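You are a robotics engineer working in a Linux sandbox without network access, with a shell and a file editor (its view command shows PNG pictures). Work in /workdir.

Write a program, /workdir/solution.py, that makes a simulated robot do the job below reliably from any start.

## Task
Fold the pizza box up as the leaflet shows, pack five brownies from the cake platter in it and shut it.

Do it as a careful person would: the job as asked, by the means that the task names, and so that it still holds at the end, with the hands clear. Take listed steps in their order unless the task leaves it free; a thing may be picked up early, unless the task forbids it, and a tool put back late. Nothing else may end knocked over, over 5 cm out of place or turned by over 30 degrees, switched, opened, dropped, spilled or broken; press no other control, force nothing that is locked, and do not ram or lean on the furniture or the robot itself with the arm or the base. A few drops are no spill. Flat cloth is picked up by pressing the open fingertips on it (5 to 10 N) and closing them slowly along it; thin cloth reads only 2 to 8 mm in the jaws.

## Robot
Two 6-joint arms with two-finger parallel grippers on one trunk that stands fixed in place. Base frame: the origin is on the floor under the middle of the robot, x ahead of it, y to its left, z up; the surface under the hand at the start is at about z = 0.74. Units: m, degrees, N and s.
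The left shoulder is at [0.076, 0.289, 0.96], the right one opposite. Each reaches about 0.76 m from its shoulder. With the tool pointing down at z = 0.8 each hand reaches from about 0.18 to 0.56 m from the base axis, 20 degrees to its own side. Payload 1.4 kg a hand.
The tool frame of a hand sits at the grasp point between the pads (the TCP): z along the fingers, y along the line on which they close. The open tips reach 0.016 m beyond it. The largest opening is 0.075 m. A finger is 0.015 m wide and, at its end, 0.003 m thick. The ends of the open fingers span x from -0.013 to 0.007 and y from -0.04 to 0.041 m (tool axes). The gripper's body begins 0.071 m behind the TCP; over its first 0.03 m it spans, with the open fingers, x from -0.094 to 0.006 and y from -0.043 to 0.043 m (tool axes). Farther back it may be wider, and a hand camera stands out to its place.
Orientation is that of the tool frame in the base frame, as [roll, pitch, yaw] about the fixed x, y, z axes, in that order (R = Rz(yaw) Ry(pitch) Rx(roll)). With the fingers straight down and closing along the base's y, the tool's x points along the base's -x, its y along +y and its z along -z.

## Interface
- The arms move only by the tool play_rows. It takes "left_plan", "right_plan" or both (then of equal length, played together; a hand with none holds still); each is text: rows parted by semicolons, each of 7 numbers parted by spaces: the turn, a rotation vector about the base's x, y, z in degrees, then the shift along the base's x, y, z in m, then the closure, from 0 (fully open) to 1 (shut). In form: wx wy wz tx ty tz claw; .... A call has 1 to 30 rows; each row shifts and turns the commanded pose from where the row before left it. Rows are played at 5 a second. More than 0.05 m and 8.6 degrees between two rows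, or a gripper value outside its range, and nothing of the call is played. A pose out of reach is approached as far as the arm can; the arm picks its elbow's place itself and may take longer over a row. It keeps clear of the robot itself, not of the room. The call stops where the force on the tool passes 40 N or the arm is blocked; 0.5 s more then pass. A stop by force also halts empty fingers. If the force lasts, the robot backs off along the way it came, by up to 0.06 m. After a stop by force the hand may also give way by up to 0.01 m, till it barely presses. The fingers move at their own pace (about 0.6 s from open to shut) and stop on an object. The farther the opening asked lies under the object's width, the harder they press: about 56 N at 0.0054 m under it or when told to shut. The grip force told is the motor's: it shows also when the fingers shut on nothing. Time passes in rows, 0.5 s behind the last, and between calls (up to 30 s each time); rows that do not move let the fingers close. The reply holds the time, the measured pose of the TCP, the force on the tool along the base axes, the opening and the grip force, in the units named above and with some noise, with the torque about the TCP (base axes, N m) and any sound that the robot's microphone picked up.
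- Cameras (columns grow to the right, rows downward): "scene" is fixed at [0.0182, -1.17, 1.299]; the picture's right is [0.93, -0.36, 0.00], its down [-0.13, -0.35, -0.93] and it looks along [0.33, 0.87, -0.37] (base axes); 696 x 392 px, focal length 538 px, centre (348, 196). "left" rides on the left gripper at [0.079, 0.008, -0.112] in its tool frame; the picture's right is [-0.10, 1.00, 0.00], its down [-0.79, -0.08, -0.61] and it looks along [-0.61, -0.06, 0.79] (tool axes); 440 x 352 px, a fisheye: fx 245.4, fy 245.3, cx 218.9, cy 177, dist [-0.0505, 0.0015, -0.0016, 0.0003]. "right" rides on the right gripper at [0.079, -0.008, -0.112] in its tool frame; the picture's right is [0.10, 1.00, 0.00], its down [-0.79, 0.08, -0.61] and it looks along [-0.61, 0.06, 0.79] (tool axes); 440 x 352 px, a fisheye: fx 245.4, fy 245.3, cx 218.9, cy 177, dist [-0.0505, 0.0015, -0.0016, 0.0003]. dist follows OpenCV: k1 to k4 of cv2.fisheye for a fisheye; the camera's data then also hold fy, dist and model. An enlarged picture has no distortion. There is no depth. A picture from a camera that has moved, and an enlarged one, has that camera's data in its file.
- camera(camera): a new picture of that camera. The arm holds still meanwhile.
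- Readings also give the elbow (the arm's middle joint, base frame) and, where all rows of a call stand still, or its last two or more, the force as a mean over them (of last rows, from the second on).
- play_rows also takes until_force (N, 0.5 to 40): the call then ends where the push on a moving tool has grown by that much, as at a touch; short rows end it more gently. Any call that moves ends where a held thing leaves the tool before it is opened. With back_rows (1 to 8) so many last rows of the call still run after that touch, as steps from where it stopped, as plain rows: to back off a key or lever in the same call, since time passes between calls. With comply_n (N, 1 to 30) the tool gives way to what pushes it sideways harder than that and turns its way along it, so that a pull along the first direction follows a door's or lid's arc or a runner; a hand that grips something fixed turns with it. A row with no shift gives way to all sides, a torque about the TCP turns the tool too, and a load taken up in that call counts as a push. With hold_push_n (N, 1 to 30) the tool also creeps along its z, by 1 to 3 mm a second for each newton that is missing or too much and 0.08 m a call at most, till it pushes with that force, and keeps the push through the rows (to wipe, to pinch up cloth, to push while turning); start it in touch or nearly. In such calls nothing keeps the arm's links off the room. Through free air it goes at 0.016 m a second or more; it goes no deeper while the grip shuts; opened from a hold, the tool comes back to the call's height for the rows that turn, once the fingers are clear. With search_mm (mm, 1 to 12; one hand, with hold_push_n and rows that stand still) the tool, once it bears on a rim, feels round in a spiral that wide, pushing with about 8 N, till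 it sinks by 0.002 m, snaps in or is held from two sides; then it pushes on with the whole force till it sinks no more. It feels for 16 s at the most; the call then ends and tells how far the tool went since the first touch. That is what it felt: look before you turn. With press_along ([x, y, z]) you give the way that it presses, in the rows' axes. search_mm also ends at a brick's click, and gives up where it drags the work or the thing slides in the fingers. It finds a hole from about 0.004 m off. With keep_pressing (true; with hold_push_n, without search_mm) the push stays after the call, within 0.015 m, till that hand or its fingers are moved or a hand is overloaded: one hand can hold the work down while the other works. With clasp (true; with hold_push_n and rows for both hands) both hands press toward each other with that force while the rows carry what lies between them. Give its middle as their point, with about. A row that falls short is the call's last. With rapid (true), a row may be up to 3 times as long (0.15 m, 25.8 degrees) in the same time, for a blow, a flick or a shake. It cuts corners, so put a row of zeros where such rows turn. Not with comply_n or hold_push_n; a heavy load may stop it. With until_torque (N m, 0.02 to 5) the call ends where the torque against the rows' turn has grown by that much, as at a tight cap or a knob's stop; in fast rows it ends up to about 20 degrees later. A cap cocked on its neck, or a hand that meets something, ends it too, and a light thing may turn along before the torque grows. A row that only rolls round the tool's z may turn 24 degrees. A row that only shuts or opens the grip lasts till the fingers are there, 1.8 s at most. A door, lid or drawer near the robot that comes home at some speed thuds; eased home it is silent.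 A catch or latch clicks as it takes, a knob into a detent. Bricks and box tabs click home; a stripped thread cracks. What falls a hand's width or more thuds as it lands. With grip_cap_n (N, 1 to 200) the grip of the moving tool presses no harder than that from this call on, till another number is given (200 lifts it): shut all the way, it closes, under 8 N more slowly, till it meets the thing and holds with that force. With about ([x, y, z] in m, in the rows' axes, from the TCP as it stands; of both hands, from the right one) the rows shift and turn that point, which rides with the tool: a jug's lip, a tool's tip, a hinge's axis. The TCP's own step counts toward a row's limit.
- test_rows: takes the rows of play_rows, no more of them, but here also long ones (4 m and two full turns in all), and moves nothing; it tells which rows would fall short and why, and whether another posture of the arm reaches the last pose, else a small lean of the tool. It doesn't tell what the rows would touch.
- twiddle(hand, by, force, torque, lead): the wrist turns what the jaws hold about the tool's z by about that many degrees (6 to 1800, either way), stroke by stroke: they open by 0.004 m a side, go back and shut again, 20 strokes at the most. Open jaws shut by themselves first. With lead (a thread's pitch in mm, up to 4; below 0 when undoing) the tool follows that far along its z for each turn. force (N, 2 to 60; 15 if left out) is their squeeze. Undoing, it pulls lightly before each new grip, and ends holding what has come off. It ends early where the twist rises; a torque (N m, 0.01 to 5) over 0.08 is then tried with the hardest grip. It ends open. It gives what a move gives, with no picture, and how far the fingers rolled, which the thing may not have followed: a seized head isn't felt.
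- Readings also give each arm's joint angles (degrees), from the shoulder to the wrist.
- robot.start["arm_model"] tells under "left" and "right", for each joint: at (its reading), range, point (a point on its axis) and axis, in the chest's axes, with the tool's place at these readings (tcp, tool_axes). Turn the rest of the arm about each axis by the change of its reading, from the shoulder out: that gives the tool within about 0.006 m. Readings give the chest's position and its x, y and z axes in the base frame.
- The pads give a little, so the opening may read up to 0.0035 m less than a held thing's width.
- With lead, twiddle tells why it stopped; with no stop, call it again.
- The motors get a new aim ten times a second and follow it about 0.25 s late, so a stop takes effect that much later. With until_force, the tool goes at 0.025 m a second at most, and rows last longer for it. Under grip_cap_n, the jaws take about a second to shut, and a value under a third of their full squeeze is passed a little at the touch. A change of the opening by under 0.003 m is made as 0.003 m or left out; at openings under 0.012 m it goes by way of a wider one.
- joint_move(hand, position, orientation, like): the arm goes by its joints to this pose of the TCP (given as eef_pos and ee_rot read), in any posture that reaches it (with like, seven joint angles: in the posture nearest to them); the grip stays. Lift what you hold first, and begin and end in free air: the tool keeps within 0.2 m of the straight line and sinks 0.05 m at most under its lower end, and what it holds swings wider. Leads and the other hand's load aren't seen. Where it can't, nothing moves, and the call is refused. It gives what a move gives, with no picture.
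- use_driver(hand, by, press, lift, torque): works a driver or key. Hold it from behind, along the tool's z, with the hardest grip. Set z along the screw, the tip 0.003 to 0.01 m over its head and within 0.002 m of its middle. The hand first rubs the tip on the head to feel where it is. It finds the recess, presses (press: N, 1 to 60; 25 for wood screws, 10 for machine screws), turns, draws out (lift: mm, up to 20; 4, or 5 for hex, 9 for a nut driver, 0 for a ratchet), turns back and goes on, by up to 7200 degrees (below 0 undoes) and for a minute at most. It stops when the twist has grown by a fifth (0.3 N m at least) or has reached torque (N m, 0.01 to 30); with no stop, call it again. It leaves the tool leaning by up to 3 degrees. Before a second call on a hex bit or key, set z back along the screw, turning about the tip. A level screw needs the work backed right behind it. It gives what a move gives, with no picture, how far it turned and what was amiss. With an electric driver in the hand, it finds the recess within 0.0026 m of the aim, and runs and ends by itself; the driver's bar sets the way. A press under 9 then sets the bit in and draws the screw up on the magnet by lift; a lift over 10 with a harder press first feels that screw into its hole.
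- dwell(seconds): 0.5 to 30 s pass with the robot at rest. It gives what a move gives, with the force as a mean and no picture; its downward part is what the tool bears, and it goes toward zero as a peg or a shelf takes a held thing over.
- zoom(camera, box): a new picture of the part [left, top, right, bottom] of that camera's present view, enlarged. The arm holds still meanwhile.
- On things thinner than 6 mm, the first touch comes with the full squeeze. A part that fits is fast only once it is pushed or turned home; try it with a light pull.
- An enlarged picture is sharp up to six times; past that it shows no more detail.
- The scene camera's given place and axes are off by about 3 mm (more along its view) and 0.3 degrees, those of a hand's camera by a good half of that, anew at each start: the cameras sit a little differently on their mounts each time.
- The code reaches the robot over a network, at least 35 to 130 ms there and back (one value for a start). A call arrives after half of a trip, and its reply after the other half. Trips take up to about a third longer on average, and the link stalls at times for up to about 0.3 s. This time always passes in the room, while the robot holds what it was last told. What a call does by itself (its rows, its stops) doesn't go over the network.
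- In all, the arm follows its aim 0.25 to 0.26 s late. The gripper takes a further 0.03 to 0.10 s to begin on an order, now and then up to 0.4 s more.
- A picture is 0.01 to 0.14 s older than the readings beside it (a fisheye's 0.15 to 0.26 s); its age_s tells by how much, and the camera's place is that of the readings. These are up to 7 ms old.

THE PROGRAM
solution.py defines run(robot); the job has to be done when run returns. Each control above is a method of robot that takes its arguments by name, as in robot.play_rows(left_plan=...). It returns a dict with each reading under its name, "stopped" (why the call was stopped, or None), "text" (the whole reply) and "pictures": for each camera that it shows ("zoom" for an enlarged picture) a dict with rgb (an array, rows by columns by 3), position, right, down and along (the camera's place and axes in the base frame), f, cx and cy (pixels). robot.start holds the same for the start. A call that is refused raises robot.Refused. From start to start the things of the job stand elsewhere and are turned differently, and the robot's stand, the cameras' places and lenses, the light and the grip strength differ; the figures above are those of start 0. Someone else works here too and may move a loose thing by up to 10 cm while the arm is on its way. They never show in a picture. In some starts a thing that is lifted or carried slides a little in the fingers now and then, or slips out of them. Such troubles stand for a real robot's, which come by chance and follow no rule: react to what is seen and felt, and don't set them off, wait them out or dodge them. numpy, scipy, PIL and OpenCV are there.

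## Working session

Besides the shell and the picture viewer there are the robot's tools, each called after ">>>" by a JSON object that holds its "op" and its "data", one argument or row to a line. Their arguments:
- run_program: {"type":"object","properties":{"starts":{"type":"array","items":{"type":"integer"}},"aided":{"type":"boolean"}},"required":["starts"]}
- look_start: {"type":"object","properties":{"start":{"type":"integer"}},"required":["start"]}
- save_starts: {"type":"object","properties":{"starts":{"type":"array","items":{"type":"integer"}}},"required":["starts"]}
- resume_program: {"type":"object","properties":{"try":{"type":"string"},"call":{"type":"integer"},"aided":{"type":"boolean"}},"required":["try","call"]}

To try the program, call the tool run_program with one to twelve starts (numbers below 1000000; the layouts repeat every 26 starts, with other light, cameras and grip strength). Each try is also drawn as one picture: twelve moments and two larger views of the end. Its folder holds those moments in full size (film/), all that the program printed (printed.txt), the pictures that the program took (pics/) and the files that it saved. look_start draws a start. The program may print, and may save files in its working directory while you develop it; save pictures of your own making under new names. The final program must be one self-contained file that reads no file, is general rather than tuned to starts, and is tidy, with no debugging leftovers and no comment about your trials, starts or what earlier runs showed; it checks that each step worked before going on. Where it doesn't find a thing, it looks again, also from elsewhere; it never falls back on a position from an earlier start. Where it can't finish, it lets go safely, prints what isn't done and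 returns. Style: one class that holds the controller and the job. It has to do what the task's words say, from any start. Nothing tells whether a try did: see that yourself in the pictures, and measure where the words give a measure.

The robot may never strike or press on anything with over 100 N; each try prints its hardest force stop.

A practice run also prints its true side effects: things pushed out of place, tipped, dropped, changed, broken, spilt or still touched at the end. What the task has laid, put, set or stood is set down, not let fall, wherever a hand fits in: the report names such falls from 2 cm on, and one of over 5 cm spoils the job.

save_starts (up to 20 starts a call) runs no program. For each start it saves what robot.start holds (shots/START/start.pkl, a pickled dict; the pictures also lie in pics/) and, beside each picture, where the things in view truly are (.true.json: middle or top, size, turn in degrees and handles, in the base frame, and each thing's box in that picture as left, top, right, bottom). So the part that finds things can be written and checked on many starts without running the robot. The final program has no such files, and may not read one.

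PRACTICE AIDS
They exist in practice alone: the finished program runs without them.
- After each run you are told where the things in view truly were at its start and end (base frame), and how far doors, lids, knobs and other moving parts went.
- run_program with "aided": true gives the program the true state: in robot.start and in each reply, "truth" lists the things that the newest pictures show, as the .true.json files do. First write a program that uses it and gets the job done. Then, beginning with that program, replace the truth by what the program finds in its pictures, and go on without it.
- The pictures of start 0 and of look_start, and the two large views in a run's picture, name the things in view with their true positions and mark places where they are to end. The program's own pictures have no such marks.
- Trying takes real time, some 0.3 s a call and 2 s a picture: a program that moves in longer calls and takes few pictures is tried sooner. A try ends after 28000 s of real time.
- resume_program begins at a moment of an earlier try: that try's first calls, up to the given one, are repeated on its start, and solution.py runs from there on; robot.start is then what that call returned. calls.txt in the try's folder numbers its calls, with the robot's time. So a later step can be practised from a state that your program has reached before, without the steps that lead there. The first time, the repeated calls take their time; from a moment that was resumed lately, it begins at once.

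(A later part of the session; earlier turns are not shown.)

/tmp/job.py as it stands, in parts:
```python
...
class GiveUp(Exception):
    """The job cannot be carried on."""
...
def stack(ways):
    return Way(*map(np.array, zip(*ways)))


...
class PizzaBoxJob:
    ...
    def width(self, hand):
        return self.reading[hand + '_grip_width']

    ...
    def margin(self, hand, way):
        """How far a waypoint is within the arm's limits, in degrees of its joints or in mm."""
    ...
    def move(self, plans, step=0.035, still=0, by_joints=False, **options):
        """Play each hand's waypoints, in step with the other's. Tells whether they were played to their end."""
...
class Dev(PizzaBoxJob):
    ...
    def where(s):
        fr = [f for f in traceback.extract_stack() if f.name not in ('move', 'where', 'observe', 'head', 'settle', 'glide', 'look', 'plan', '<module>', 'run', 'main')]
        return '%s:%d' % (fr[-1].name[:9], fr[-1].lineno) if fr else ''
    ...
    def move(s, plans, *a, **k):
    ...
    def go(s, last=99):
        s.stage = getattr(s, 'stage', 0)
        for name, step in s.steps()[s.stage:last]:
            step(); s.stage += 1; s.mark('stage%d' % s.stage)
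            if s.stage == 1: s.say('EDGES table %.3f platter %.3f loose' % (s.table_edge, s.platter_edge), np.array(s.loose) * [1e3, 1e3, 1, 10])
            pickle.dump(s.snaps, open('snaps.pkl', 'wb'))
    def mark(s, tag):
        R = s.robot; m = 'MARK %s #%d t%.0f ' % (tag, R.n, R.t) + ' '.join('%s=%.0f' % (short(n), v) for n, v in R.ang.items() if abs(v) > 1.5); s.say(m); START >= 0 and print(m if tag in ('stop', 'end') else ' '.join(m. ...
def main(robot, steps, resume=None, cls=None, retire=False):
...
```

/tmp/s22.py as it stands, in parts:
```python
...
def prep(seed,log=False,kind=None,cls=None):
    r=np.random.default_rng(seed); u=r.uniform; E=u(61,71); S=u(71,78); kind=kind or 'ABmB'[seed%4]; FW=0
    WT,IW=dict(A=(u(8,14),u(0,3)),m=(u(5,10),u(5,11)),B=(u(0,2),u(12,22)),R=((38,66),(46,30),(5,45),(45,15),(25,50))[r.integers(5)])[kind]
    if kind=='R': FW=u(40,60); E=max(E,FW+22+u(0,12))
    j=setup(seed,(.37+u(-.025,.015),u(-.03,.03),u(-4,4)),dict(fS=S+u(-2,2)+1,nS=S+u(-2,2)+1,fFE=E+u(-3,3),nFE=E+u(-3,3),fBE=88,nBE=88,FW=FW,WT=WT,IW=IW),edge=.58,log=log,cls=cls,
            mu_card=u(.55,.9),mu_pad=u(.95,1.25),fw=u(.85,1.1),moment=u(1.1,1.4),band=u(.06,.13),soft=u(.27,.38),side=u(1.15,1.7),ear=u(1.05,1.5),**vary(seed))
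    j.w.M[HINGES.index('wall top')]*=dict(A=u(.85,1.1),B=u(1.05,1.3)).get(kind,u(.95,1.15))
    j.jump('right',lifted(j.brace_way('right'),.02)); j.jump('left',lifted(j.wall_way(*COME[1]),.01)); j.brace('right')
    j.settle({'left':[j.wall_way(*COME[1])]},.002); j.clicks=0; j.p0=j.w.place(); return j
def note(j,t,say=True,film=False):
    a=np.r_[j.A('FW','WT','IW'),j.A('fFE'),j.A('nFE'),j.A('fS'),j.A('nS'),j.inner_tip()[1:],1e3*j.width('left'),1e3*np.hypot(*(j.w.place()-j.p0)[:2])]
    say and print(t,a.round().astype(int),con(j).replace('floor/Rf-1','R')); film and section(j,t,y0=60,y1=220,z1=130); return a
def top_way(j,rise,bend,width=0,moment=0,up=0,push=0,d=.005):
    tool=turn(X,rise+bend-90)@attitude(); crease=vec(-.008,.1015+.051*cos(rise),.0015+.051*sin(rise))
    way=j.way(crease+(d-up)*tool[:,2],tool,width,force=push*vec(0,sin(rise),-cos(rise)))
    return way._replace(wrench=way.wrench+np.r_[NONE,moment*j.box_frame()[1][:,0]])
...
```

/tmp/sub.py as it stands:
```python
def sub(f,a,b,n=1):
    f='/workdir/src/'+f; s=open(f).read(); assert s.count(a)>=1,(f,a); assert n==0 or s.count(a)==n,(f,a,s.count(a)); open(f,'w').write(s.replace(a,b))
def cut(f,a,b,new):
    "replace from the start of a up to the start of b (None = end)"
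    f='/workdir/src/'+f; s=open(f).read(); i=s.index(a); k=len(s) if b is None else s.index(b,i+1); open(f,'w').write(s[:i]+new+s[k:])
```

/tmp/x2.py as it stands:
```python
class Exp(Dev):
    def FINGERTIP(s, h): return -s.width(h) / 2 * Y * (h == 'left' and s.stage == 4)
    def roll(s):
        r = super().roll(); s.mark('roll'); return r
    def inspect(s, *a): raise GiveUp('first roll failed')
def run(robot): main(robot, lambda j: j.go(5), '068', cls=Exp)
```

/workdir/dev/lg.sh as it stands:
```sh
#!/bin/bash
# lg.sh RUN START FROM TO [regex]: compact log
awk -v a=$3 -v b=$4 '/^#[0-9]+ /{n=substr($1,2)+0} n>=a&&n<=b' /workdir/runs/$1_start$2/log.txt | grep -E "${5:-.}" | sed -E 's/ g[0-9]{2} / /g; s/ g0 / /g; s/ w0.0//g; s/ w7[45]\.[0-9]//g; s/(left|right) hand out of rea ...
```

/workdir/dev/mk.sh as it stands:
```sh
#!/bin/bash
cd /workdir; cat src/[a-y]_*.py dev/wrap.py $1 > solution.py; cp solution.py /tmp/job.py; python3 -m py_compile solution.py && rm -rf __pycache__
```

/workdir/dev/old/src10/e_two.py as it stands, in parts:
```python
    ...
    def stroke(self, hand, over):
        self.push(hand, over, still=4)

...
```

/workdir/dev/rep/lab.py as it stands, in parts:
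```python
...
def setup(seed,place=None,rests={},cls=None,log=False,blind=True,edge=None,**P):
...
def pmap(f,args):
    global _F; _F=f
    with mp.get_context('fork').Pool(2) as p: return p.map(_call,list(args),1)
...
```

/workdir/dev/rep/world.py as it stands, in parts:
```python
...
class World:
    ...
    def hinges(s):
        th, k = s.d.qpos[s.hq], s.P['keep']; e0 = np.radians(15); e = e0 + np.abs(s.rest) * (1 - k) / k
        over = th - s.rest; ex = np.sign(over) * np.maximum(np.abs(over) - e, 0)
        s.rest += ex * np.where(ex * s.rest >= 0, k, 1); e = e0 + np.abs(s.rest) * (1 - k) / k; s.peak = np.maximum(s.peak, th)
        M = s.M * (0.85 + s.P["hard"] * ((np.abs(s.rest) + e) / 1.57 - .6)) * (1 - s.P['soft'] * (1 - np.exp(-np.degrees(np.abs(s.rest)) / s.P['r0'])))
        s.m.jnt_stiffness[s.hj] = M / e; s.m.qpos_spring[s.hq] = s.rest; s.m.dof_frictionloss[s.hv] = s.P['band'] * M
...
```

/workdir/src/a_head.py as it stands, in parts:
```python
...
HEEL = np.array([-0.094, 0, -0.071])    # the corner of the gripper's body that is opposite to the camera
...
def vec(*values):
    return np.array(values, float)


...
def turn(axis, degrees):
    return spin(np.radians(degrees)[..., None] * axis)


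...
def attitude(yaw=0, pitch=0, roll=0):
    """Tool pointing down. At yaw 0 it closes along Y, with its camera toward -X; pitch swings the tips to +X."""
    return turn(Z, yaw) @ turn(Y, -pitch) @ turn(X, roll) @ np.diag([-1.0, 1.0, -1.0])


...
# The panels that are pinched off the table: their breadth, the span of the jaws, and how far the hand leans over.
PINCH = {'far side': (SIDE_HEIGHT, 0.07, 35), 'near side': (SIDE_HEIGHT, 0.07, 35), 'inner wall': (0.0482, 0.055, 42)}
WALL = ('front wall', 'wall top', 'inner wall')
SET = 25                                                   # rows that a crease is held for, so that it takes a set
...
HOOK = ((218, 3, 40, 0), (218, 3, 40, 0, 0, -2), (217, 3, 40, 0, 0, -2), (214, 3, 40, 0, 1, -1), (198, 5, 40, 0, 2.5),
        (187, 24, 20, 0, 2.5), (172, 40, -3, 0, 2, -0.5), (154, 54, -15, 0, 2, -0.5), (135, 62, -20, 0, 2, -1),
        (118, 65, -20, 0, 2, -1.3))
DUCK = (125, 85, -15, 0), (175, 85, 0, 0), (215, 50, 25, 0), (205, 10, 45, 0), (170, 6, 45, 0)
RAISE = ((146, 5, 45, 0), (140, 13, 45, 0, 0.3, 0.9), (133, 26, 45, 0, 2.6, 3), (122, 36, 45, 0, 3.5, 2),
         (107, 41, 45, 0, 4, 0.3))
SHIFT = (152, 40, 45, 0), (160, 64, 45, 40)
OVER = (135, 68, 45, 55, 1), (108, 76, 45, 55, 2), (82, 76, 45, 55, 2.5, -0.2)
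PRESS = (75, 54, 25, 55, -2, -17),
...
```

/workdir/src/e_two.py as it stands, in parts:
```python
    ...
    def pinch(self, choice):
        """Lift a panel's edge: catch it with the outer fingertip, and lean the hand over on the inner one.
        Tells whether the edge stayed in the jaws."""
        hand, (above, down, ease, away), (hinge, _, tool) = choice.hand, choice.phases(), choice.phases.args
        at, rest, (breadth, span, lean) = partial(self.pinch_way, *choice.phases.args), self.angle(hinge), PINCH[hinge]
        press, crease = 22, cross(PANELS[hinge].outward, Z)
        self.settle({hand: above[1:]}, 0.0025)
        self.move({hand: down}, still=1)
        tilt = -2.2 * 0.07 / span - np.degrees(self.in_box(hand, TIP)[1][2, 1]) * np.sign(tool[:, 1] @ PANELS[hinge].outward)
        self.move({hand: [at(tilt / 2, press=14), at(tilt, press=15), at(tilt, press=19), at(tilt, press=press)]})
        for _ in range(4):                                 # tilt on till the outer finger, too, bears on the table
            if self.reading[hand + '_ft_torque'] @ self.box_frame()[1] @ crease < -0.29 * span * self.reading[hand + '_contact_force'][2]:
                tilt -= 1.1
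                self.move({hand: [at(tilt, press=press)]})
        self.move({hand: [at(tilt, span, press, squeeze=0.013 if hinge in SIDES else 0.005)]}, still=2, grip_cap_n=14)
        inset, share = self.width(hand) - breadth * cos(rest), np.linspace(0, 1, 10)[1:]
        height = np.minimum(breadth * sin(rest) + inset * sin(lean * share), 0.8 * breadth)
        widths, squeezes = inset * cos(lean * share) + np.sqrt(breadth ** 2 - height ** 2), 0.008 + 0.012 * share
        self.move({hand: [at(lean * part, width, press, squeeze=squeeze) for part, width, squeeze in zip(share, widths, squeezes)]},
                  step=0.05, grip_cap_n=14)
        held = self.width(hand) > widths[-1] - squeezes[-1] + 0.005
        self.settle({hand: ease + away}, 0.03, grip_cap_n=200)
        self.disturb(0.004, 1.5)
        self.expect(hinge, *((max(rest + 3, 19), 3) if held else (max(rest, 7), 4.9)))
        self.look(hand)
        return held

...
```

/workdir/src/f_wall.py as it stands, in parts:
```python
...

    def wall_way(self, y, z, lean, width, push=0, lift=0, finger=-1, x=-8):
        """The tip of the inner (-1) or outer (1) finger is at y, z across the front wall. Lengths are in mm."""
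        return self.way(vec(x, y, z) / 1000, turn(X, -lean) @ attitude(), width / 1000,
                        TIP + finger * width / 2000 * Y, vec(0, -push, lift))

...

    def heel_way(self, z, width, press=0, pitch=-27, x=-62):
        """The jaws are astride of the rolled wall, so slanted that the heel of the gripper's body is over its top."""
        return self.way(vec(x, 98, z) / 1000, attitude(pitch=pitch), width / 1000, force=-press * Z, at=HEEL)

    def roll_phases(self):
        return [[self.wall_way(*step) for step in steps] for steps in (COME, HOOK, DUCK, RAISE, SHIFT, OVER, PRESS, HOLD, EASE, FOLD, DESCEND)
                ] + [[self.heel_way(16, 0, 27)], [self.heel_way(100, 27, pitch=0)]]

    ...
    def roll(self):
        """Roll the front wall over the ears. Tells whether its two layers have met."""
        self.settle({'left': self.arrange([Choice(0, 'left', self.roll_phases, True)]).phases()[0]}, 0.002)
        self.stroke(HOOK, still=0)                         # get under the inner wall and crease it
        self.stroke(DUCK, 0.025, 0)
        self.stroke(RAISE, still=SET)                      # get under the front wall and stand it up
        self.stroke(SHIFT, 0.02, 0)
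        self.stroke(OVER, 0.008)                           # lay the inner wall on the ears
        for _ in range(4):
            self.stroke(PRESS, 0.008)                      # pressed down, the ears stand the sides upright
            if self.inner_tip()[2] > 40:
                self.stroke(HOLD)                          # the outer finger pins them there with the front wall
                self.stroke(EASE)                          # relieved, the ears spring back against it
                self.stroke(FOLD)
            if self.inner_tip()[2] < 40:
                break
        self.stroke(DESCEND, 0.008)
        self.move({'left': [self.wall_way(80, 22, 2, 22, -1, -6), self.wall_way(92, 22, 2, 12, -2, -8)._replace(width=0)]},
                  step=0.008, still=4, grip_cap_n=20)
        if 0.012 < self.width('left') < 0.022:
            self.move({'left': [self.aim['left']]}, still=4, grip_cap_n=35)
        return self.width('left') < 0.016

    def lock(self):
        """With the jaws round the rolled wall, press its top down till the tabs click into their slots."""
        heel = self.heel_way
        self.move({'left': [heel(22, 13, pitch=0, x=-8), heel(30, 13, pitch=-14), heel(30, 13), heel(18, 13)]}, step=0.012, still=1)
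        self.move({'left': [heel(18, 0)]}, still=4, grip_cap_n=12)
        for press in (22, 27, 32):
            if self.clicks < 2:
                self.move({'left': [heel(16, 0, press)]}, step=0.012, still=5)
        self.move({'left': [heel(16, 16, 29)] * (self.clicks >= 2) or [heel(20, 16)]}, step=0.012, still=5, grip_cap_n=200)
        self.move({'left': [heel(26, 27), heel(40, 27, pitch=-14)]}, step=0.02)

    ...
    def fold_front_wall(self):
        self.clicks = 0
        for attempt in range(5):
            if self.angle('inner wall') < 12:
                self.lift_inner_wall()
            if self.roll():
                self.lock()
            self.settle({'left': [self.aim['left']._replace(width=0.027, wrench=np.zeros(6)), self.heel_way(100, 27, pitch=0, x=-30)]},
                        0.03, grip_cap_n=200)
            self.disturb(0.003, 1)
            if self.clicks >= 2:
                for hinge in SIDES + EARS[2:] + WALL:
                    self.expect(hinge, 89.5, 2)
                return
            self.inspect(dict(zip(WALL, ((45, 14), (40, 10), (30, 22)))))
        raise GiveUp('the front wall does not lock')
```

```bash
cd /workdir; python3 - <<'EOF'
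p='/workdir/dev/rep/world.py'; s=open(p).read()
s=s.replace("        s.rest += ex * np.where(ex * s.rest >= 0, k, 1);","        s.rest += 0.02 / 4 * np.maximum(0.6 * th - s.rest, 0) * (over > 0.75 * e) * (th > 0.3)\n        s.rest += ex * np.where(ex * s.rest >= 0, k, 1);")
open(p,'w').write(s)
EOF
cat > /tmp/p.py <<'EOF'
exec(open('/tmp/sub.py').read())
sub('a_head.py', "(0.0482, 0.055, 42)", "(0.0482, 0.055, 29)")
sub('e_two.py', "                  step=0.05, grip_cap_n=14)", "                  step=0.05, still=15, grip_cap_n=14)")
EOF
python3 /tmp/p.py; dev/mk.sh /tmp/x2.py; cat > /tmp/s24.py <<'EOF'
exec(open('/tmp/s22.py').read().split("def top_way")[0].replace("E=u(61,71); S=u(71,78)","E=u(72,82); S=u(84,92)"))
def roll(j,H=HOOK,D=DUCK,R=RAISE,S=SHIFT,O=OVER,P=PRESS,say=False,film=False,hold=SET):
    T=[]; n=lambda t:(lambda a:(T.append('%s%d,%d,%d'%(t,*a[:3])),a)[1])(note(j,t,say,film))
    j.stroke(H,still=0); n('H')
    if D: j.stroke(D,.025,0); n('D'); j.stroke(R,still=hold); n('R')
    j.stroke(S,.02,0); n('S'); j.stroke(O,.008); n('O'); j.stroke(P,.008); a=n('P'); T.append('z%d'%a[8])
    return T,a
EOF
cat > /tmp/t1.py <<'EOF'
exec(open('/tmp/s24.py').read())
R2=((168,5,45,0),(163,13,45,0,0.3,2),(151,27,45,0,1.5,3),(133,39,45,0,3,2.5),(115,44,45,0,4,1),(101,44,45,0,4.5,0))
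def f(seed,R):
    j=prep(seed); T,a=roll(j,R=R); return '%s '%'ABmB'[seed%4]+' '.join(T)+' E%d %d S%d %d shift%d'%(*a[3:7],a[10])
for R in (RAISE,R2):
    for r in pmap(f,[(s,R) for s in range(8)]): print(r)
EOF
time python3 /tmp/t1.py
```

```text
A H17,91,13 D2,47,0 R88,45,0 S50,46,0 O78,57,2 P91,53,27 z62 E101 106 S83 81 shift2
B H37,12,82 D15,1,45 R90,1,43 S55,1,43 O88,4,51 P90,14,135 z36 E89 89 S89 89 shift0
m H35,36,64 D13,14,31 R89,13,30 S51,14,30 O85,20,38 P88,25,72 z53 E99 97 S82 82 shift0
B H32,11,96 D10,0,50 R88,1,49 S50,0,49 O84,3,61 P89,10,100 z52 E95 89 S86 81 shift0
A H26,89,10 D7,47,0 R89,45,0 S54,45,0 O85,55,2 P83,89,16 z49 E89 89 S90 90 shift0
B H30,11,88 D10,0,46 R88,0,45 S54,0,45 O83,3,57 P78,10,111 z47 E88 88 S89 89 shift0
m H27,71,29 D8,35,12 R85,34,12 S50,34,12 O78,46,17 P67,74,39 z54 E88 88 S90 90 shift0
B H34,10,83 D12,0,44 R88,0,43 S51,0,43 O88,3,53 P86,10,108 z48 E94 89 S87 86 shift0
A H17,91,13 D2,47,0 R91,54,0 S52,48,0 O79,57,2 P90,49,36 z60 E99 103 S83 82 shift0
B H37,12,82 D15,1,45 R90,7,44 S55,2,44 O89,4,50 P90,14,133 z36 E89 89 S88 88 shift0
m H35,36,64 D13,14,31 R93,24,31 S53,15,31 O85,20,37 P89,25,72 z53 E98 97 S82 82 shift0
B H32,11,96 D10,0,50 R94,6,52 S53,1,50 O84,3,61 P91,7,93 z56 E103 97 S83 82 shift0
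A H26,89,10 D7,47,0 R90,57,0 S55,49,0 O85,55,2 P83,89,17 z49 E89 89 S90 90 shift0
B H30,11,88 D10,0,46 R90,4,46 S55,1,45 O84,3,56 P79,10,113 z46 E89 89 S89 89 shift0
m H27,71,29 D8,35,12 R91,44,12 S54,37,12 O80,44,16 P69,73,39 z53 E88 88 S90 90 shift0
B H34,10,83 D12,0,44 R90,3,44 S54,0,43 O88,2,52 P87,10,109 z47 E93 89 S87 85 shift0
real	0m21.607s
user	0m39.902s
sys	0m0.223s
```

```bash
cd /workdir; cat > /tmp/p.py <<'EOF'
exec(open('/tmp/sub.py').read())
cut('a_head.py', 'RAISE =', 'SHIFT =', '''RAISE = ((167, 5, 45, 0), (162, 13, 45, 0, 0.3, 2), (150, 26, 45, 0, 1.5, 3), (133, 38, 45, 0, 3, 2.5), (115, 43, 45, 0, 4, 1),
         (102, 43, 45, 0, 4.5, 0))
''')
EOF
python3 /tmp/p.py; cat > /tmp/x2.py <<'EOF'
class Exp(Dev):
    def FINGERTIP(s, h): return -s.width(h) / 2 * Y * (h == 'left' and s.stage == 4)
    def roll(s):
        r = super().roll(); s.mark('roll'); return r
    def inspect(s, *a): raise GiveUp('first roll failed')
def run(robot): main(robot, lambda j: j.go(5), '079', cls=Exp)
EOF
dev/mk.sh /tmp/x2.py
```

```text
(no output)
```

>>> {"op": "resume_program", "data": {
  "try": "079_start2",
  "call": 143,
  "aided": true
}}

```text
start 2: the program ran to its end; ended at 333 s after 37 calls; force stops 0; side effects: bake box is still touched; picture: runs/080_start2/film.png
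truly, at the start (base frame, m): pizza box middle [0.351, -0.021, 0.741], turned 173.0 degrees; brownie middle [0.563, -0.164, 0.757], turned -88.0 degrees; pizza box inside top [0.351, -0.023, 0.743], turned 173.0 degrees; brownie middle [0.562, 0.069, 0.757], turned -87.0 degrees; brownie middle [0.562, -0.086, 0.757], turned -91.0 degrees; brownie middle [0.562, -0.241, 0.757], turned -87.0 degrees; brownie middle [0.561, -0.009, 0.757], turned -92.0 degrees; pizza box right front ear middle [0.246, 0.12, 0.741], turned to -0.0 degrees (shut 90.0, open 0.0); pizza box right side middle [0.23, -0.006, 0.741], turned to 0.0 degrees (shut 90.0, open 0.0); pizza box front wall middle [0.367, 0.105, 0.741], turned to -0.0 degrees (shut 90.0, open 0.0); pizza box lid flap middle [0.305, -0.385, 0.741], turned to 0.0 degrees (shut 90.0, open 0.0); pizza box wall top middle [0.371, 0.134, 0.741], turned to -0.0 degrees (shut 90.0, open 0.0); pizza box inner wall middle [0.374, 0.162, 0.741], turned to 0.0 degrees (shut 90.0, open 0.0); pizza box right back ear middle [0.214, -0.132, 0.741], turned to 0.0 degrees (shut 90.0, open 0.0); pizza box back wall middle [0.335, -0.148, 0.741], turned to -0.0 degrees (shut 90.0, open 0.0); pizza box right lid wing middle [0.208, -0.258, 0.741], turned to 0.0 degrees (shut 90.0, open 0.0)
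truly, at the end (base frame, m): pizza box middle [0.355, 0.006, 0.741], turned -176.0 degrees; brownie middle [0.563, -0.164, 0.757], turned -88.0 degrees; pizza box inside top [0.355, 0.005, 0.743], turned -176.0 degrees; brownie middle [0.562, 0.069, 0.757], turned -87.0 degrees; brownie middle [0.562, -0.086, 0.757], turned -91.0 degrees; brownie middle [0.562, -0.241, 0.757], turned -87.0 degrees; brownie middle [0.561, -0.009, 0.757], turned -92.0 degrees; pizza box back wall middle [0.363, -0.121, 0.741], turned to 0.0 degrees (shut 90.0, open 0.0); pizza box right back ear middle [0.293, -0.099, 0.767], turned to 83.8 degrees (shut 90.0, open 0.0); pizza box inner wall middle [0.348, 0.115, 0.795], turned to 80.1 degrees (shut 90.0, open 0.0); pizza box wall top middle [0.346, 0.139, 0.785], turned to 32.7 degrees (shut 90.0, open 0.0); pizza box left back ear middle [0.428, -0.089, 0.767], turned to 87.0 degrees (shut 90.0, open 0.0); pizza box front wall middle [0.347, 0.124, 0.762], turned to 52.1 degrees (shut 90.0, open 0.0); pizza box right front ear middle [0.282, 0.101, 0.767], turned to 88.0 degrees (shut 90.0, open 0.0); pizza box right side middle [0.259, 0.0, 0.767], turned to 90.8 degrees (shut 90.0, open 0.0); pizza box left front ear middle [0.415, 0.11, 0.767], turned to 87.9 degrees (shut 90.0, open 0.0)
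truly, parts that move: pizza box right front ear turns from 90 (shut) to 0 (open) degrees: -0 at the start, -76.7 to 136.1 on the way, 88 at the end; pizza box right side turns from 90 (shut) to 0 (open) degrees: 0 at the start, 0 to 160.4 on the way, 90.8 at the end; pizza box front wall turns from 90 (shut) to 0 (open) degrees: -0 at the start, -0.1 to 90.7 on the way, 52.1 at the end; pizza box lid flap turns from 90 (shut) to 0 (open) degrees: 0 at the start, 0 to 0.1 on the way, 0.1 at the end; pizza box wall top turns from 90 (shut) to 0 (open) degrees: -0 at the start, -1.3 to 60.2 on the way, 32.7 at the end; pizza box inner wall turns from 90 (shut) to 0 (open) degrees: 0 at the start, 0 to 138.9 on the way, 80.1 at the end; pizza box right back ear turns from 90 (shut) to 0 (open) degrees: 0 at the start, -76.7 to 162.5 on the way, 83.8 at the end; pizza box back wall turns from 90 (shut) to 0 (open) degrees: -0 at the start, -0.1 to -0 on the way, 0 at the end
roll #170 t314; GIVEUP first roll failed
MARK end #180 t333 nFE=88 nS=91 FW=52 WT=33 IW=80 nBE=84 fS=85 fFE=88 fBE=87;
```

```bash
cd /workdir; W=150 dev/lg.sh 080 2 150 400 | grep -v "PLAN\|brace"
```

```text
#150 pinch |l -23,157,2 w66.1 F-0,-3,23 
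#151 pinch B365,7,0.0 |l -23,160,3 w51.4 g6 F1,-1,25 
#152 pinch IW=28 WT=5 fFE=86 |l -25,160,6 w47.9 g8 F-0,5,25 
#153 pinch B366,2,0.0 IW=10 WT=-1 fFE=76 |l -21,153,85 w66.8 F1,-1,-0 
#154 pinch SEE l ok 0.91 159 est 376,2,-0.7 IW~18(10)±3 fS~85(85)±1 fFE~78(76)±3 fBE~93(87)±3 nS~89(92)±1 nFE~76(79)±4 nBE~92(84)±4
#155 arrange |l -8,223,58 F0,0,1 
#156 arrange SEE l ok 0.70 140 est 376,-0,-0.7 IW~11(10)±1 fS~86(85)±1 fFE~78(76)±3 fBE~93(87)±3 nS~91(92)±1 nFE~75(79)±4 nBE~92(84)±4
#160 roll |l -8,219,10 F-0,0,1 
#161 stroke IW=44 nS=89 |l -9,108,59 F-1,1,-0 
#162 stroke IW=46 WT=1 FW=2 |l -7,173,5 F-0,2,-0 
#164 stroke WT=6 IW=66 FW=90 nFE=90 fFE=91 nS=85 |l -6,87,63 F1,2,6 
#165 stroke IW=46 WT=1 FW=50 nFE=83 fFE=81 |l -7,157,64 w40.3 F0,-0,-0 
#166 stroke WT=2 IW=51 FW=88 nFE=89 fFE=89 |l -9,78,76 w55.3 F1,1,1 
#167 stroke FW=90 WT=14 IW=138 nS=90 |l -8,83,28 w56.0 g3 F1,-3,8 
#168 stroke WT=12 |l -12,73,9 w28.0 g6 F-1,0,1 
#169 roll IW=133 WT=30 |l -11,83,6 w19.9 F-1,-6,-1 
#170 roll IW=125 WT=52 nS=91 |l -10,93,5 w9.8 F-0,-4,-0 
MARK roll #170 nFE=90 nS=91 FW=91 WT=52 IW=125 nBE=84 fS=85 fFE=90 fBE=87
#171 lock B356,5,4.0 IW=124 WT=49 |l -35,90,16 w13.6 g4 F2,2,4 
#172 lock WT=51 |l -36,92,16 w12.3 g9 F2,2,3 
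#173 lock IW=122 WT=54 |l -39,94,16 w12.3 g8 F1,2,27 
#175 recover B355,6,4.0 WT=56 |r -22,-76,4 F1,-1,22 
#175 lock |l -34,93,15 w9.8 F2,0,1 
#177 recover B355,7,4.0 IW=119 WT=60 |r -23,-76,4 F1,-0,21 
#177 lock |l -35,95,15 w9.5 g8 F3,-0,2 
#178 lock IW=117 WT=56 |l -35,91,16 w15.7 F7,1,5 
#179 lock WT=40 IW=105 FW=86 |l -60,80,33 w26.9 g1 F2,-3,-1 
#180 fold_fron B355,6,4.0 IW=80 WT=33 FW=52 nFE=88 fFE=88 |l -35,86,93 w26.9 F0,0,-1 
GIVEUP first roll failed
MARK end #180 nFE=88 nS=91 FW=52 WT=33 IW=80 nBE=84 fS=85 fFE=88 fBE=87
```

```bash
cd /workdir; cat > /tmp/p.py <<'EOF'
exec(open('/tmp/sub.py').read())
sub('f_wall.py', "finger=-1, x=-8):", "finger=-1):")
sub('f_wall.py', "vec(x, y, z) / 1000, turn(X, -lean)", "vec(WALL_X, y, z) / 1000, turn(X, -lean)")
sub('a_head.py', "COME = ", "WALL_X = -52\nCOME = ")
sub('f_wall.py', "pitch=-27, x=-62):", "pitch=-27):")
sub('f_wall.py', "vec(x, 98, z) / 1000", "vec(WALL_X, 98, z) / 1000")
sub('f_wall.py', "self.wall_way(80, 22, 2, 22, -1, -6), self.wall_way(92, 22, 2, 12, -2, -8)", "self.wall_way(80, 24, 2, 22, -1, -2), self.wall_way(92, 24, 2, 12, -1, -2)")
sub('f_wall.py', "[heel(22, 13, pitch=0, x=-8), heel(30, 13, pitch=-14), heel(30, 13), heel(18, 13)]", "[heel(24, 13, pitch=0), heel(26, 13, pitch=-14), heel(26, 13), heel(18, 13)]")
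sub('f_wall.py', "pitch=0, x=-30)", "pitch=0)")
EOF
python3 /tmp/p.py; dev/mk.sh /tmp/x2.py;  cat > /tmp/t1.py <<'EOF'
exec(open('/workdir/dev/rep/lab.py').read())
for edge in (.479,.58):
  j=setup(1,(min(.376,edge-.134),0,0),dict(fS=90,nS=90,fFE=78,nFE=78),edge=edge)
  for x in (-8,-30,-40,-52):
    job.WALL_X=x; print(edge,x,[int(j.margin('left',stack(p)).min()) for p in j.roll_phases()])
EOF
python3 /tmp/t1.py
```

```text
0.479 -8 [49, 26, 28, 39, 43, 42, 23, 30, 41, 30, 44, 16, 35]
0.479 -30 [35, 28, 29, 34, 38, 41, 23, 31, 41, 30, 44, 21, 36]
0.479 -40 [25, 24, 24, 24, 28, 32, 24, 31, 41, 30, 41, 23, 37]
0.479 -52 [13, 12, 12, 12, 17, 22, 18, 24, 36, 29, 32, 25, 38]
0.58 -8 [47, 23, 25, 39, 43, 42, 22, 29, 40, 30, 44, 8, 32]
0.58 -30 [49, 26, 27, 39, 43, 42, 23, 30, 40, 30, 44, 14, 34]
0.58 -40 [49, 27, 28, 39, 43, 42, 23, 30, 41, 30, 44, 16, 35]
0.58 -52 [44, 28, 29, 39, 43, 42, 23, 31, 41, 30, 44, 19, 36]
```

```bash
cd /workdir; sed -i 's/^WALL_X = -52/WALL_X = -48/' src/a_head.py; dev/mk.sh /tmp/x2.py
```

```text
(no output)
```

>>> {"op": "resume_program", "data": {
  "try": "079_start2",
  "call": 143,
  "aided": true
}}

```text
start 2: the program ran to its end; ended at 351 s after 51 calls; force stops 0; side effects: bake box is still touched; picture: runs/081_start2/film.png
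truly, at the start (base frame, m): pizza box middle [0.351, -0.021, 0.741], turned 173.0 degrees; brownie middle [0.563, -0.164, 0.757], turned -88.0 degrees; pizza box inside top [0.351, -0.023, 0.743], turned 173.0 degrees; brownie middle [0.562, 0.069, 0.757], turned -87.0 degrees; brownie middle [0.562, -0.086, 0.757], turned -91.0 degrees; brownie middle [0.562, -0.241, 0.757], turned -87.0 degrees; brownie middle [0.561, -0.009, 0.757], turned -92.0 degrees; pizza box right front ear middle [0.246, 0.12, 0.741], turned to -0.0 degrees (shut 90.0, open 0.0); pizza box right side middle [0.23, -0.006, 0.741], turned to 0.0 degrees (shut 90.0, open 0.0); pizza box front wall middle [0.367, 0.105, 0.741], turned to -0.0 degrees (shut 90.0, open 0.0); pizza box lid flap middle [0.305, -0.385, 0.741], turned to 0.0 degrees (shut 90.0, open 0.0); pizza box wall top middle [0.371, 0.134, 0.741], turned to -0.0 degrees (shut 90.0, open 0.0); pizza box inner wall middle [0.374, 0.162, 0.741], turned to 0.0 degrees (shut 90.0, open 0.0); pizza box right back ear middle [0.214, -0.132, 0.741], turned to 0.0 degrees (shut 90.0, open 0.0); pizza box back wall middle [0.335, -0.148, 0.741], turned to -0.0 degrees (shut 90.0, open 0.0); pizza box right lid wing middle [0.208, -0.258, 0.741], turned to 0.0 degrees (shut 90.0, open 0.0)
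truly, at the end (base frame, m): pizza box middle [0.364, 0.005, 0.741], turned 179.0 degrees; brownie middle [0.563, -0.164, 0.757], turned -88.0 degrees; pizza box inside top [0.364, 0.003, 0.743], turned 179.0 degrees; brownie middle [0.562, 0.069, 0.757], turned -87.0 degrees; brownie middle [0.562, -0.086, 0.757], turned -91.0 degrees; brownie middle [0.562, -0.241, 0.757], turned -87.0 degrees; brownie middle [0.561, -0.009, 0.757], turned -92.0 degrees; pizza box back wall middle [0.362, -0.122, 0.741], turned to 0.0 degrees (shut 90.0, open 0.0); pizza box right back ear middle [0.295, -0.095, 0.766], turned to 83.8 degrees (shut 90.0, open 0.0); pizza box inner wall middle [0.366, 0.114, 0.794], turned to 82.8 degrees (shut 90.0, open 0.0); pizza box right front ear middle [0.299, 0.105, 0.766], turned to 88.5 degrees (shut 90.0, open 0.0); pizza box left back ear middle [0.429, -0.096, 0.766], turned to 87.0 degrees (shut 90.0, open 0.0); pizza box wall top middle [0.367, 0.138, 0.785], turned to 32.5 degrees (shut 90.0, open 0.0); pizza box front wall middle [0.366, 0.122, 0.762], turned to 52.2 degrees (shut 90.0, open 0.0); pizza box right side middle [0.268, 0.007, 0.767], turned to 91.7 degrees (shut 90.0, open 0.0); pizza box left side middle [0.46, 0.003, 0.767], turned to 91.7 degrees (shut 90.0, open 0.0)
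truly, parts that move: pizza box right front ear turns from 90 (shut) to 0 (open) degrees: -0 at the start, -0 to 90.2 on the way, 88.5 at the end; pizza box right side turns from 90 (shut) to 0 (open) degrees: 0 at the start, 0 to 91.9 on the way, 91.7 at the end; pizza box front wall turns from 90 (shut) to 0 (open) degrees: -0 at the start, -0.1 to 90.7 on the way, 52.2 at the end; pizza box lid flap turns from 90 (shut) to 0 (open) degrees: 0 at the start, 0 to 0.1 on the way, 0.1 at the end; pizza box wall top turns from 90 (shut) to 0 (open) degrees: -0 at the start, -1.1 to 62.1 on the way, 32.5 at the end; pizza box inner wall turns from 90 (shut) to 0 (open) degrees: 0 at the start, 0 to 140.8 on the way, 82.8 at the end; pizza box right back ear turns from 90 (shut) to 0 (open) degrees: 0 at the start, 0 to 84.2 on the way, 83.8 at the end; pizza box back wall turns from 90 (shut) to 0 (open) degrees: -0 at the start, -0.1 to 0.1 on the way, 0 at the end
roll #184 t332; GIVEUP first roll failed
MARK end #194 t351 nFE=88 nS=92 FW=52 WT=32 IW=83 nBE=84 fS=92 fFE=90 fBE=87;
```

```bash
cd /workdir; W=150 dev/lg.sh 081 2 158 400 | grep -v "PLAN\|brace"
```

```text
#161 roll |l -51,219,8 F0,0,0 
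#162 roll |l -50,220,7 F0,-0,-1 
#163 roll |l -49,220,8 F2,-0,-1 
#164 stroke WT=-1 IW=46 nS=89 |l -50,108,60 F-0,2,-0 
#165 stroke IW=48 WT=1 |l -49,169,6 F-0,2,-0 
#167 stroke nFE=86 IW=106 WT=10 FW=60 nS=87 fFE=90 |l -49,91,55 F1,3,2 
#168 stroke IW=61 WT=1 nFE=80 FW=31 fS=85 |l -50,156,64 w39.9 F1,-0,0 
#169 stroke nFE=84 IW=85 WT=5 FW=59 nS=84 fFE=84 |l -51,81,76 w54.9 g1 F2,3,1 
#170 stroke nFE=88 IW=112 WT=8 FW=55 nS=90 fFE=88 |l -51,79,53 w55.6 g4 F0,1,19 
#172 recover B366,1,0.0 nFE=90 WT=6 IW=106 FW=87 nS=92 fFE=90 |r -16,-78,4 F0,0,21 
#173 stroke IW=103 FW=90 |l -52,60,46 w40.9 g3 F1,5,1 
#173 stroke |l -52,60,46 w40.9 g3 F1,5,1 
#174 stroke WT=3 IW=82 |l -54,67,61 w40.6 g2 F-1,3,-1 
#176 recover B365,2,0.0 IW=114 WT=8 FW=89 |r -18,-79,4 F0,-1,23 
#177 stroke B365,1,0.0 IW=128 FW=90 |l -54,64,26 w34.7 g5 F-2,8,8 
#177 stroke |l -54,64,26 w34.7 g5 F-2,8,8 
#179 recover B364,2,0.0 IW=134 FW=89 |r -19,-79,4 F0,1,23 
#181 recover B364,3,0.0 IW=141 FW=90 |r -20,-80,4 F-0,-0,24 
#182 stroke WT=9 |l -51,73,19 w26.6 g2 F1,0,4 
#182 stroke |l -51,73,19 w26.6 g2 F1,0,4 
#182 stroke |l -51,73,19 w26.6 g2 F1,0,4 
#183 roll IW=134 WT=28 |l -50,82,18 w17.8 F0,-5,-4 
#184 roll IW=128 WT=46 |l -51,89,17 w10.9 F-0,-4,-4 
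MARK roll #184 nFE=90 nS=92 FW=91 WT=46 IW=128 nBE=84 fS=85 fFE=90 fBE=87
#185 lock B365,3,0.0 IW=127 WT=42 |l -48,86,28 w12.9 g6 F-6,-1,6 
#186 lock WT=44 |l -48,88,28 w12.3 F-5,0,4 
#187 lock IW=123 WT=53 |l -51,92,28 w10.1 F-3,-1,29 
#189 recover B365,4,-1.0 IW=122 WT=56 |r -21,-79,4 F-0,-1,25 
#189 lock |l -48,91,28 w9.5 F0,-0,2 
#191 recover B364,5,-1.0 IW=118 WT=61 |r -21,-79,4 F1,-0,24 
#191 lock |l -48,92,28 w9.5 F1,-1,3 
#192 lock WT=56 IW=113 |l -48,88,30 w14.3 g1 F1,-1,8 
#193 lock WT=38 IW=105 FW=86 |l -51,78,35 w30.4 g6 F1,-1,1 
#194 fold_fron IW=83 nFE=88 WT=32 FW=52 fS=92 |l -50,84,95 w27.6 F2,-0,-0 
GIVEUP first roll failed
MARK end #194 nFE=88 nS=92 FW=52 WT=32 IW=83 nBE=84 fS=92 fFE=90 fBE=87
```

```bash
cd /workdir; cat > /tmp/x1.py <<'EOF'
def steps(j):
    def way(press, side=0, w=0): return j.way(vec(WALL_X, 98, 28) / 1000, attitude(pitch=-27), w, force=-press * Z - side * Y, at=HEEL)
    def tell(t): A = j.robot.ang; print(t, 'WT%.0f IW%.0f FW%.0f w%.1f F%.0f c%d' % (A['wall top'], A['inner wall'], A['front wall'], 1e3 * j.width('left'), j.reading['left_contact_force'][2], j.clicks), end='; ')
    press = 26
    j.move({'left': [way(press)]}, step=0.012, still=5, grip_cap_n=8); tell('26')
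    for k in range(9):
        press += 0.7 * (35 - j.reading['left_contact_force'][2]) if j.reading['left_contact_force'][2] > 15 else -3
        j.move({'left': [way(press, 10 * (k > 4))]}, step=0.004, still=25); tell('%d:%.0f' % (k, press))
        if j.clicks >= 2: break
def run(robot): main(robot, steps, '081')
EOF
dev/mk.sh /tmp/x1.py
```

```text
(no output)
```

>>> {"op": "resume_program", "data": {
  "try": "081_start2",
  "call": 186,
  "aided": true
}}

```text
start 2: the program ran to its end; ended at 396 s after 16 calls; force stops 0; side effects: bake box is still touched; bake box front is still touched; bake box inner is still touched; bake box roll is still touched; picture: runs/082_start2/film.png
truly, at the start (base frame, m): pizza box middle [0.351, -0.021, 0.741], turned 173.0 degrees; brownie middle [0.563, -0.164, 0.757], turned -88.0 degrees; pizza box inside top [0.351, -0.023, 0.743], turned 173.0 degrees; brownie middle [0.562, 0.069, 0.757], turned -87.0 degrees; brownie middle [0.562, -0.086, 0.757], turned -91.0 degrees; brownie middle [0.562, -0.241, 0.757], turned -87.0 degrees; brownie middle [0.561, -0.009, 0.757], turned -92.0 degrees; pizza box right front ear middle [0.246, 0.12, 0.741], turned to -0.0 degrees (shut 90.0, open 0.0); pizza box right side middle [0.23, -0.006, 0.741], turned to 0.0 degrees (shut 90.0, open 0.0); pizza box front wall middle [0.367, 0.105, 0.741], turned to -0.0 degrees (shut 90.0, open 0.0); pizza box lid flap middle [0.305, -0.385, 0.741], turned to 0.0 degrees (shut 90.0, open 0.0); pizza box wall top middle [0.371, 0.134, 0.741], turned to -0.0 degrees (shut 90.0, open 0.0); pizza box inner wall middle [0.374, 0.162, 0.741], turned to 0.0 degrees (shut 90.0, open 0.0); pizza box right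 back ear middle [0.214, -0.132, 0.741], turned to 0.0 degrees (shut 90.0, open 0.0); pizza box back wall middle [0.335, -0.148, 0.741], turned to -0.0 degrees (shut 90.0, open 0.0); pizza box right lid wing middle [0.208, -0.258, 0.741], turned to 0.0 degrees (shut 90.0, open 0.0)
truly, at the end (base frame, m): pizza box middle [0.364, 0.005, 0.741], turned 179.0 degrees; brownie middle [0.563, -0.164, 0.757], turned -88.0 degrees; pizza box inside top [0.364, 0.004, 0.743], turned 179.0 degrees; brownie middle [0.562, 0.069, 0.757], turned -87.0 degrees; brownie middle [0.562, -0.086, 0.757], turned -91.0 degrees; brownie middle [0.562, -0.241, 0.757], turned -87.0 degrees; brownie middle [0.561, -0.009, 0.757], turned -92.0 degrees; pizza box right front ear middle [0.299, 0.105, 0.766], turned to 89.6 degrees (shut 90.0, open 0.0); pizza box inner wall middle [0.366, 0.101, 0.77], turned to 110.9 degrees (shut 90.0, open 0.0); pizza box wall top middle [0.366, 0.104, 0.794], turned to 69.1 degrees (shut 90.0, open 0.0); pizza box front wall middle [0.366, 0.107, 0.767], turned to 90.0 degrees (shut 90.0, open 0.0); pizza box back wall middle [0.361, -0.122, 0.741], turned to 0.0 degrees (shut 90.0, open 0.0); pizza box right back ear middle [0.294, -0.094, 0.766], turned to 83.8 degrees (shut 90.0, open 0.0); pizza box left back ear middle [0.429, -0.096, 0.766], turned to 87.0 degrees (shut 90.0, open 0.0); pizza box right side middle [0.268, 0.008, 0.767], turned to 91.7 degrees (shut 90.0, open 0.0); pizza box left front ear middle [0.432, 0.102, 0.766], turned to 89.6 degrees (shut 90.0, open 0.0)
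truly, parts that move: pizza box right front ear turns from 90 (shut) to 0 (open) degrees: -0 at the start, -0 to 90.2 on the way, 89.6 at the end; pizza box right side turns from 90 (shut) to 0 (open) degrees: 0 at the start, 0 to 91.9 on the way, 91.7 at the end; pizza box front wall turns from 90 (shut) to 0 (open) degrees: -0 at the start, -0.1 to 90.7 on the way, 90 at the end; pizza box lid flap turns from 90 (shut) to 0 (open) degrees: 0 at the start, 0 to 0.1 on the way, 0.1 at the end; pizza box wall top turns from 90 (shut) to 0 (open) degrees: -0 at the start, -1.1 to 69.9 on the way, 69.1 at the end; pizza box inner wall turns from 90 (shut) to 0 (open) degrees: 0 at the start, 0 to 140.8 on the way, 110.9 at the end; pizza box right back ear turns from 90 (shut) to 0 (open) degrees: 0 at the start, 0 to 84.2 on the way, 83.8 at the end; pizza box back wall turns from 90 (shut) to 0 (open) degrees: -0 at the start, -0 to 0.1 on the way, 0 at the end
26 WT48 IW124 FW90 w11.9 F26 c0; 0:32 WT70 IW106 FW90 w11.5 F33 c0; 1:33 WT68 IW112 FW90 w9.1 F2 c0; 2:30 WT68 IW112 FW90 w9.1 F2 c0; 3:27 WT69 IW111 FW90 w9.5 F32 c0; 4:29 WT70 IW110 FW90 w9.5 F34 c0; 5:30 WT69 IW111 FW90 w9.1 F3 c0; 6:27 WT68 IW112 FW90 w9.1 F31 c0; 7:30 WT69 IW111 FW90 w9.1 F34 c0; 8:30 WT69 IW111 FW90 w9.1 F34 c0; MARK end #202 t396 nFE=90 nS=92 FW=90 WT=69 IW=111 nBE=84 fS=85 fFE=90 fBE=87;
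```

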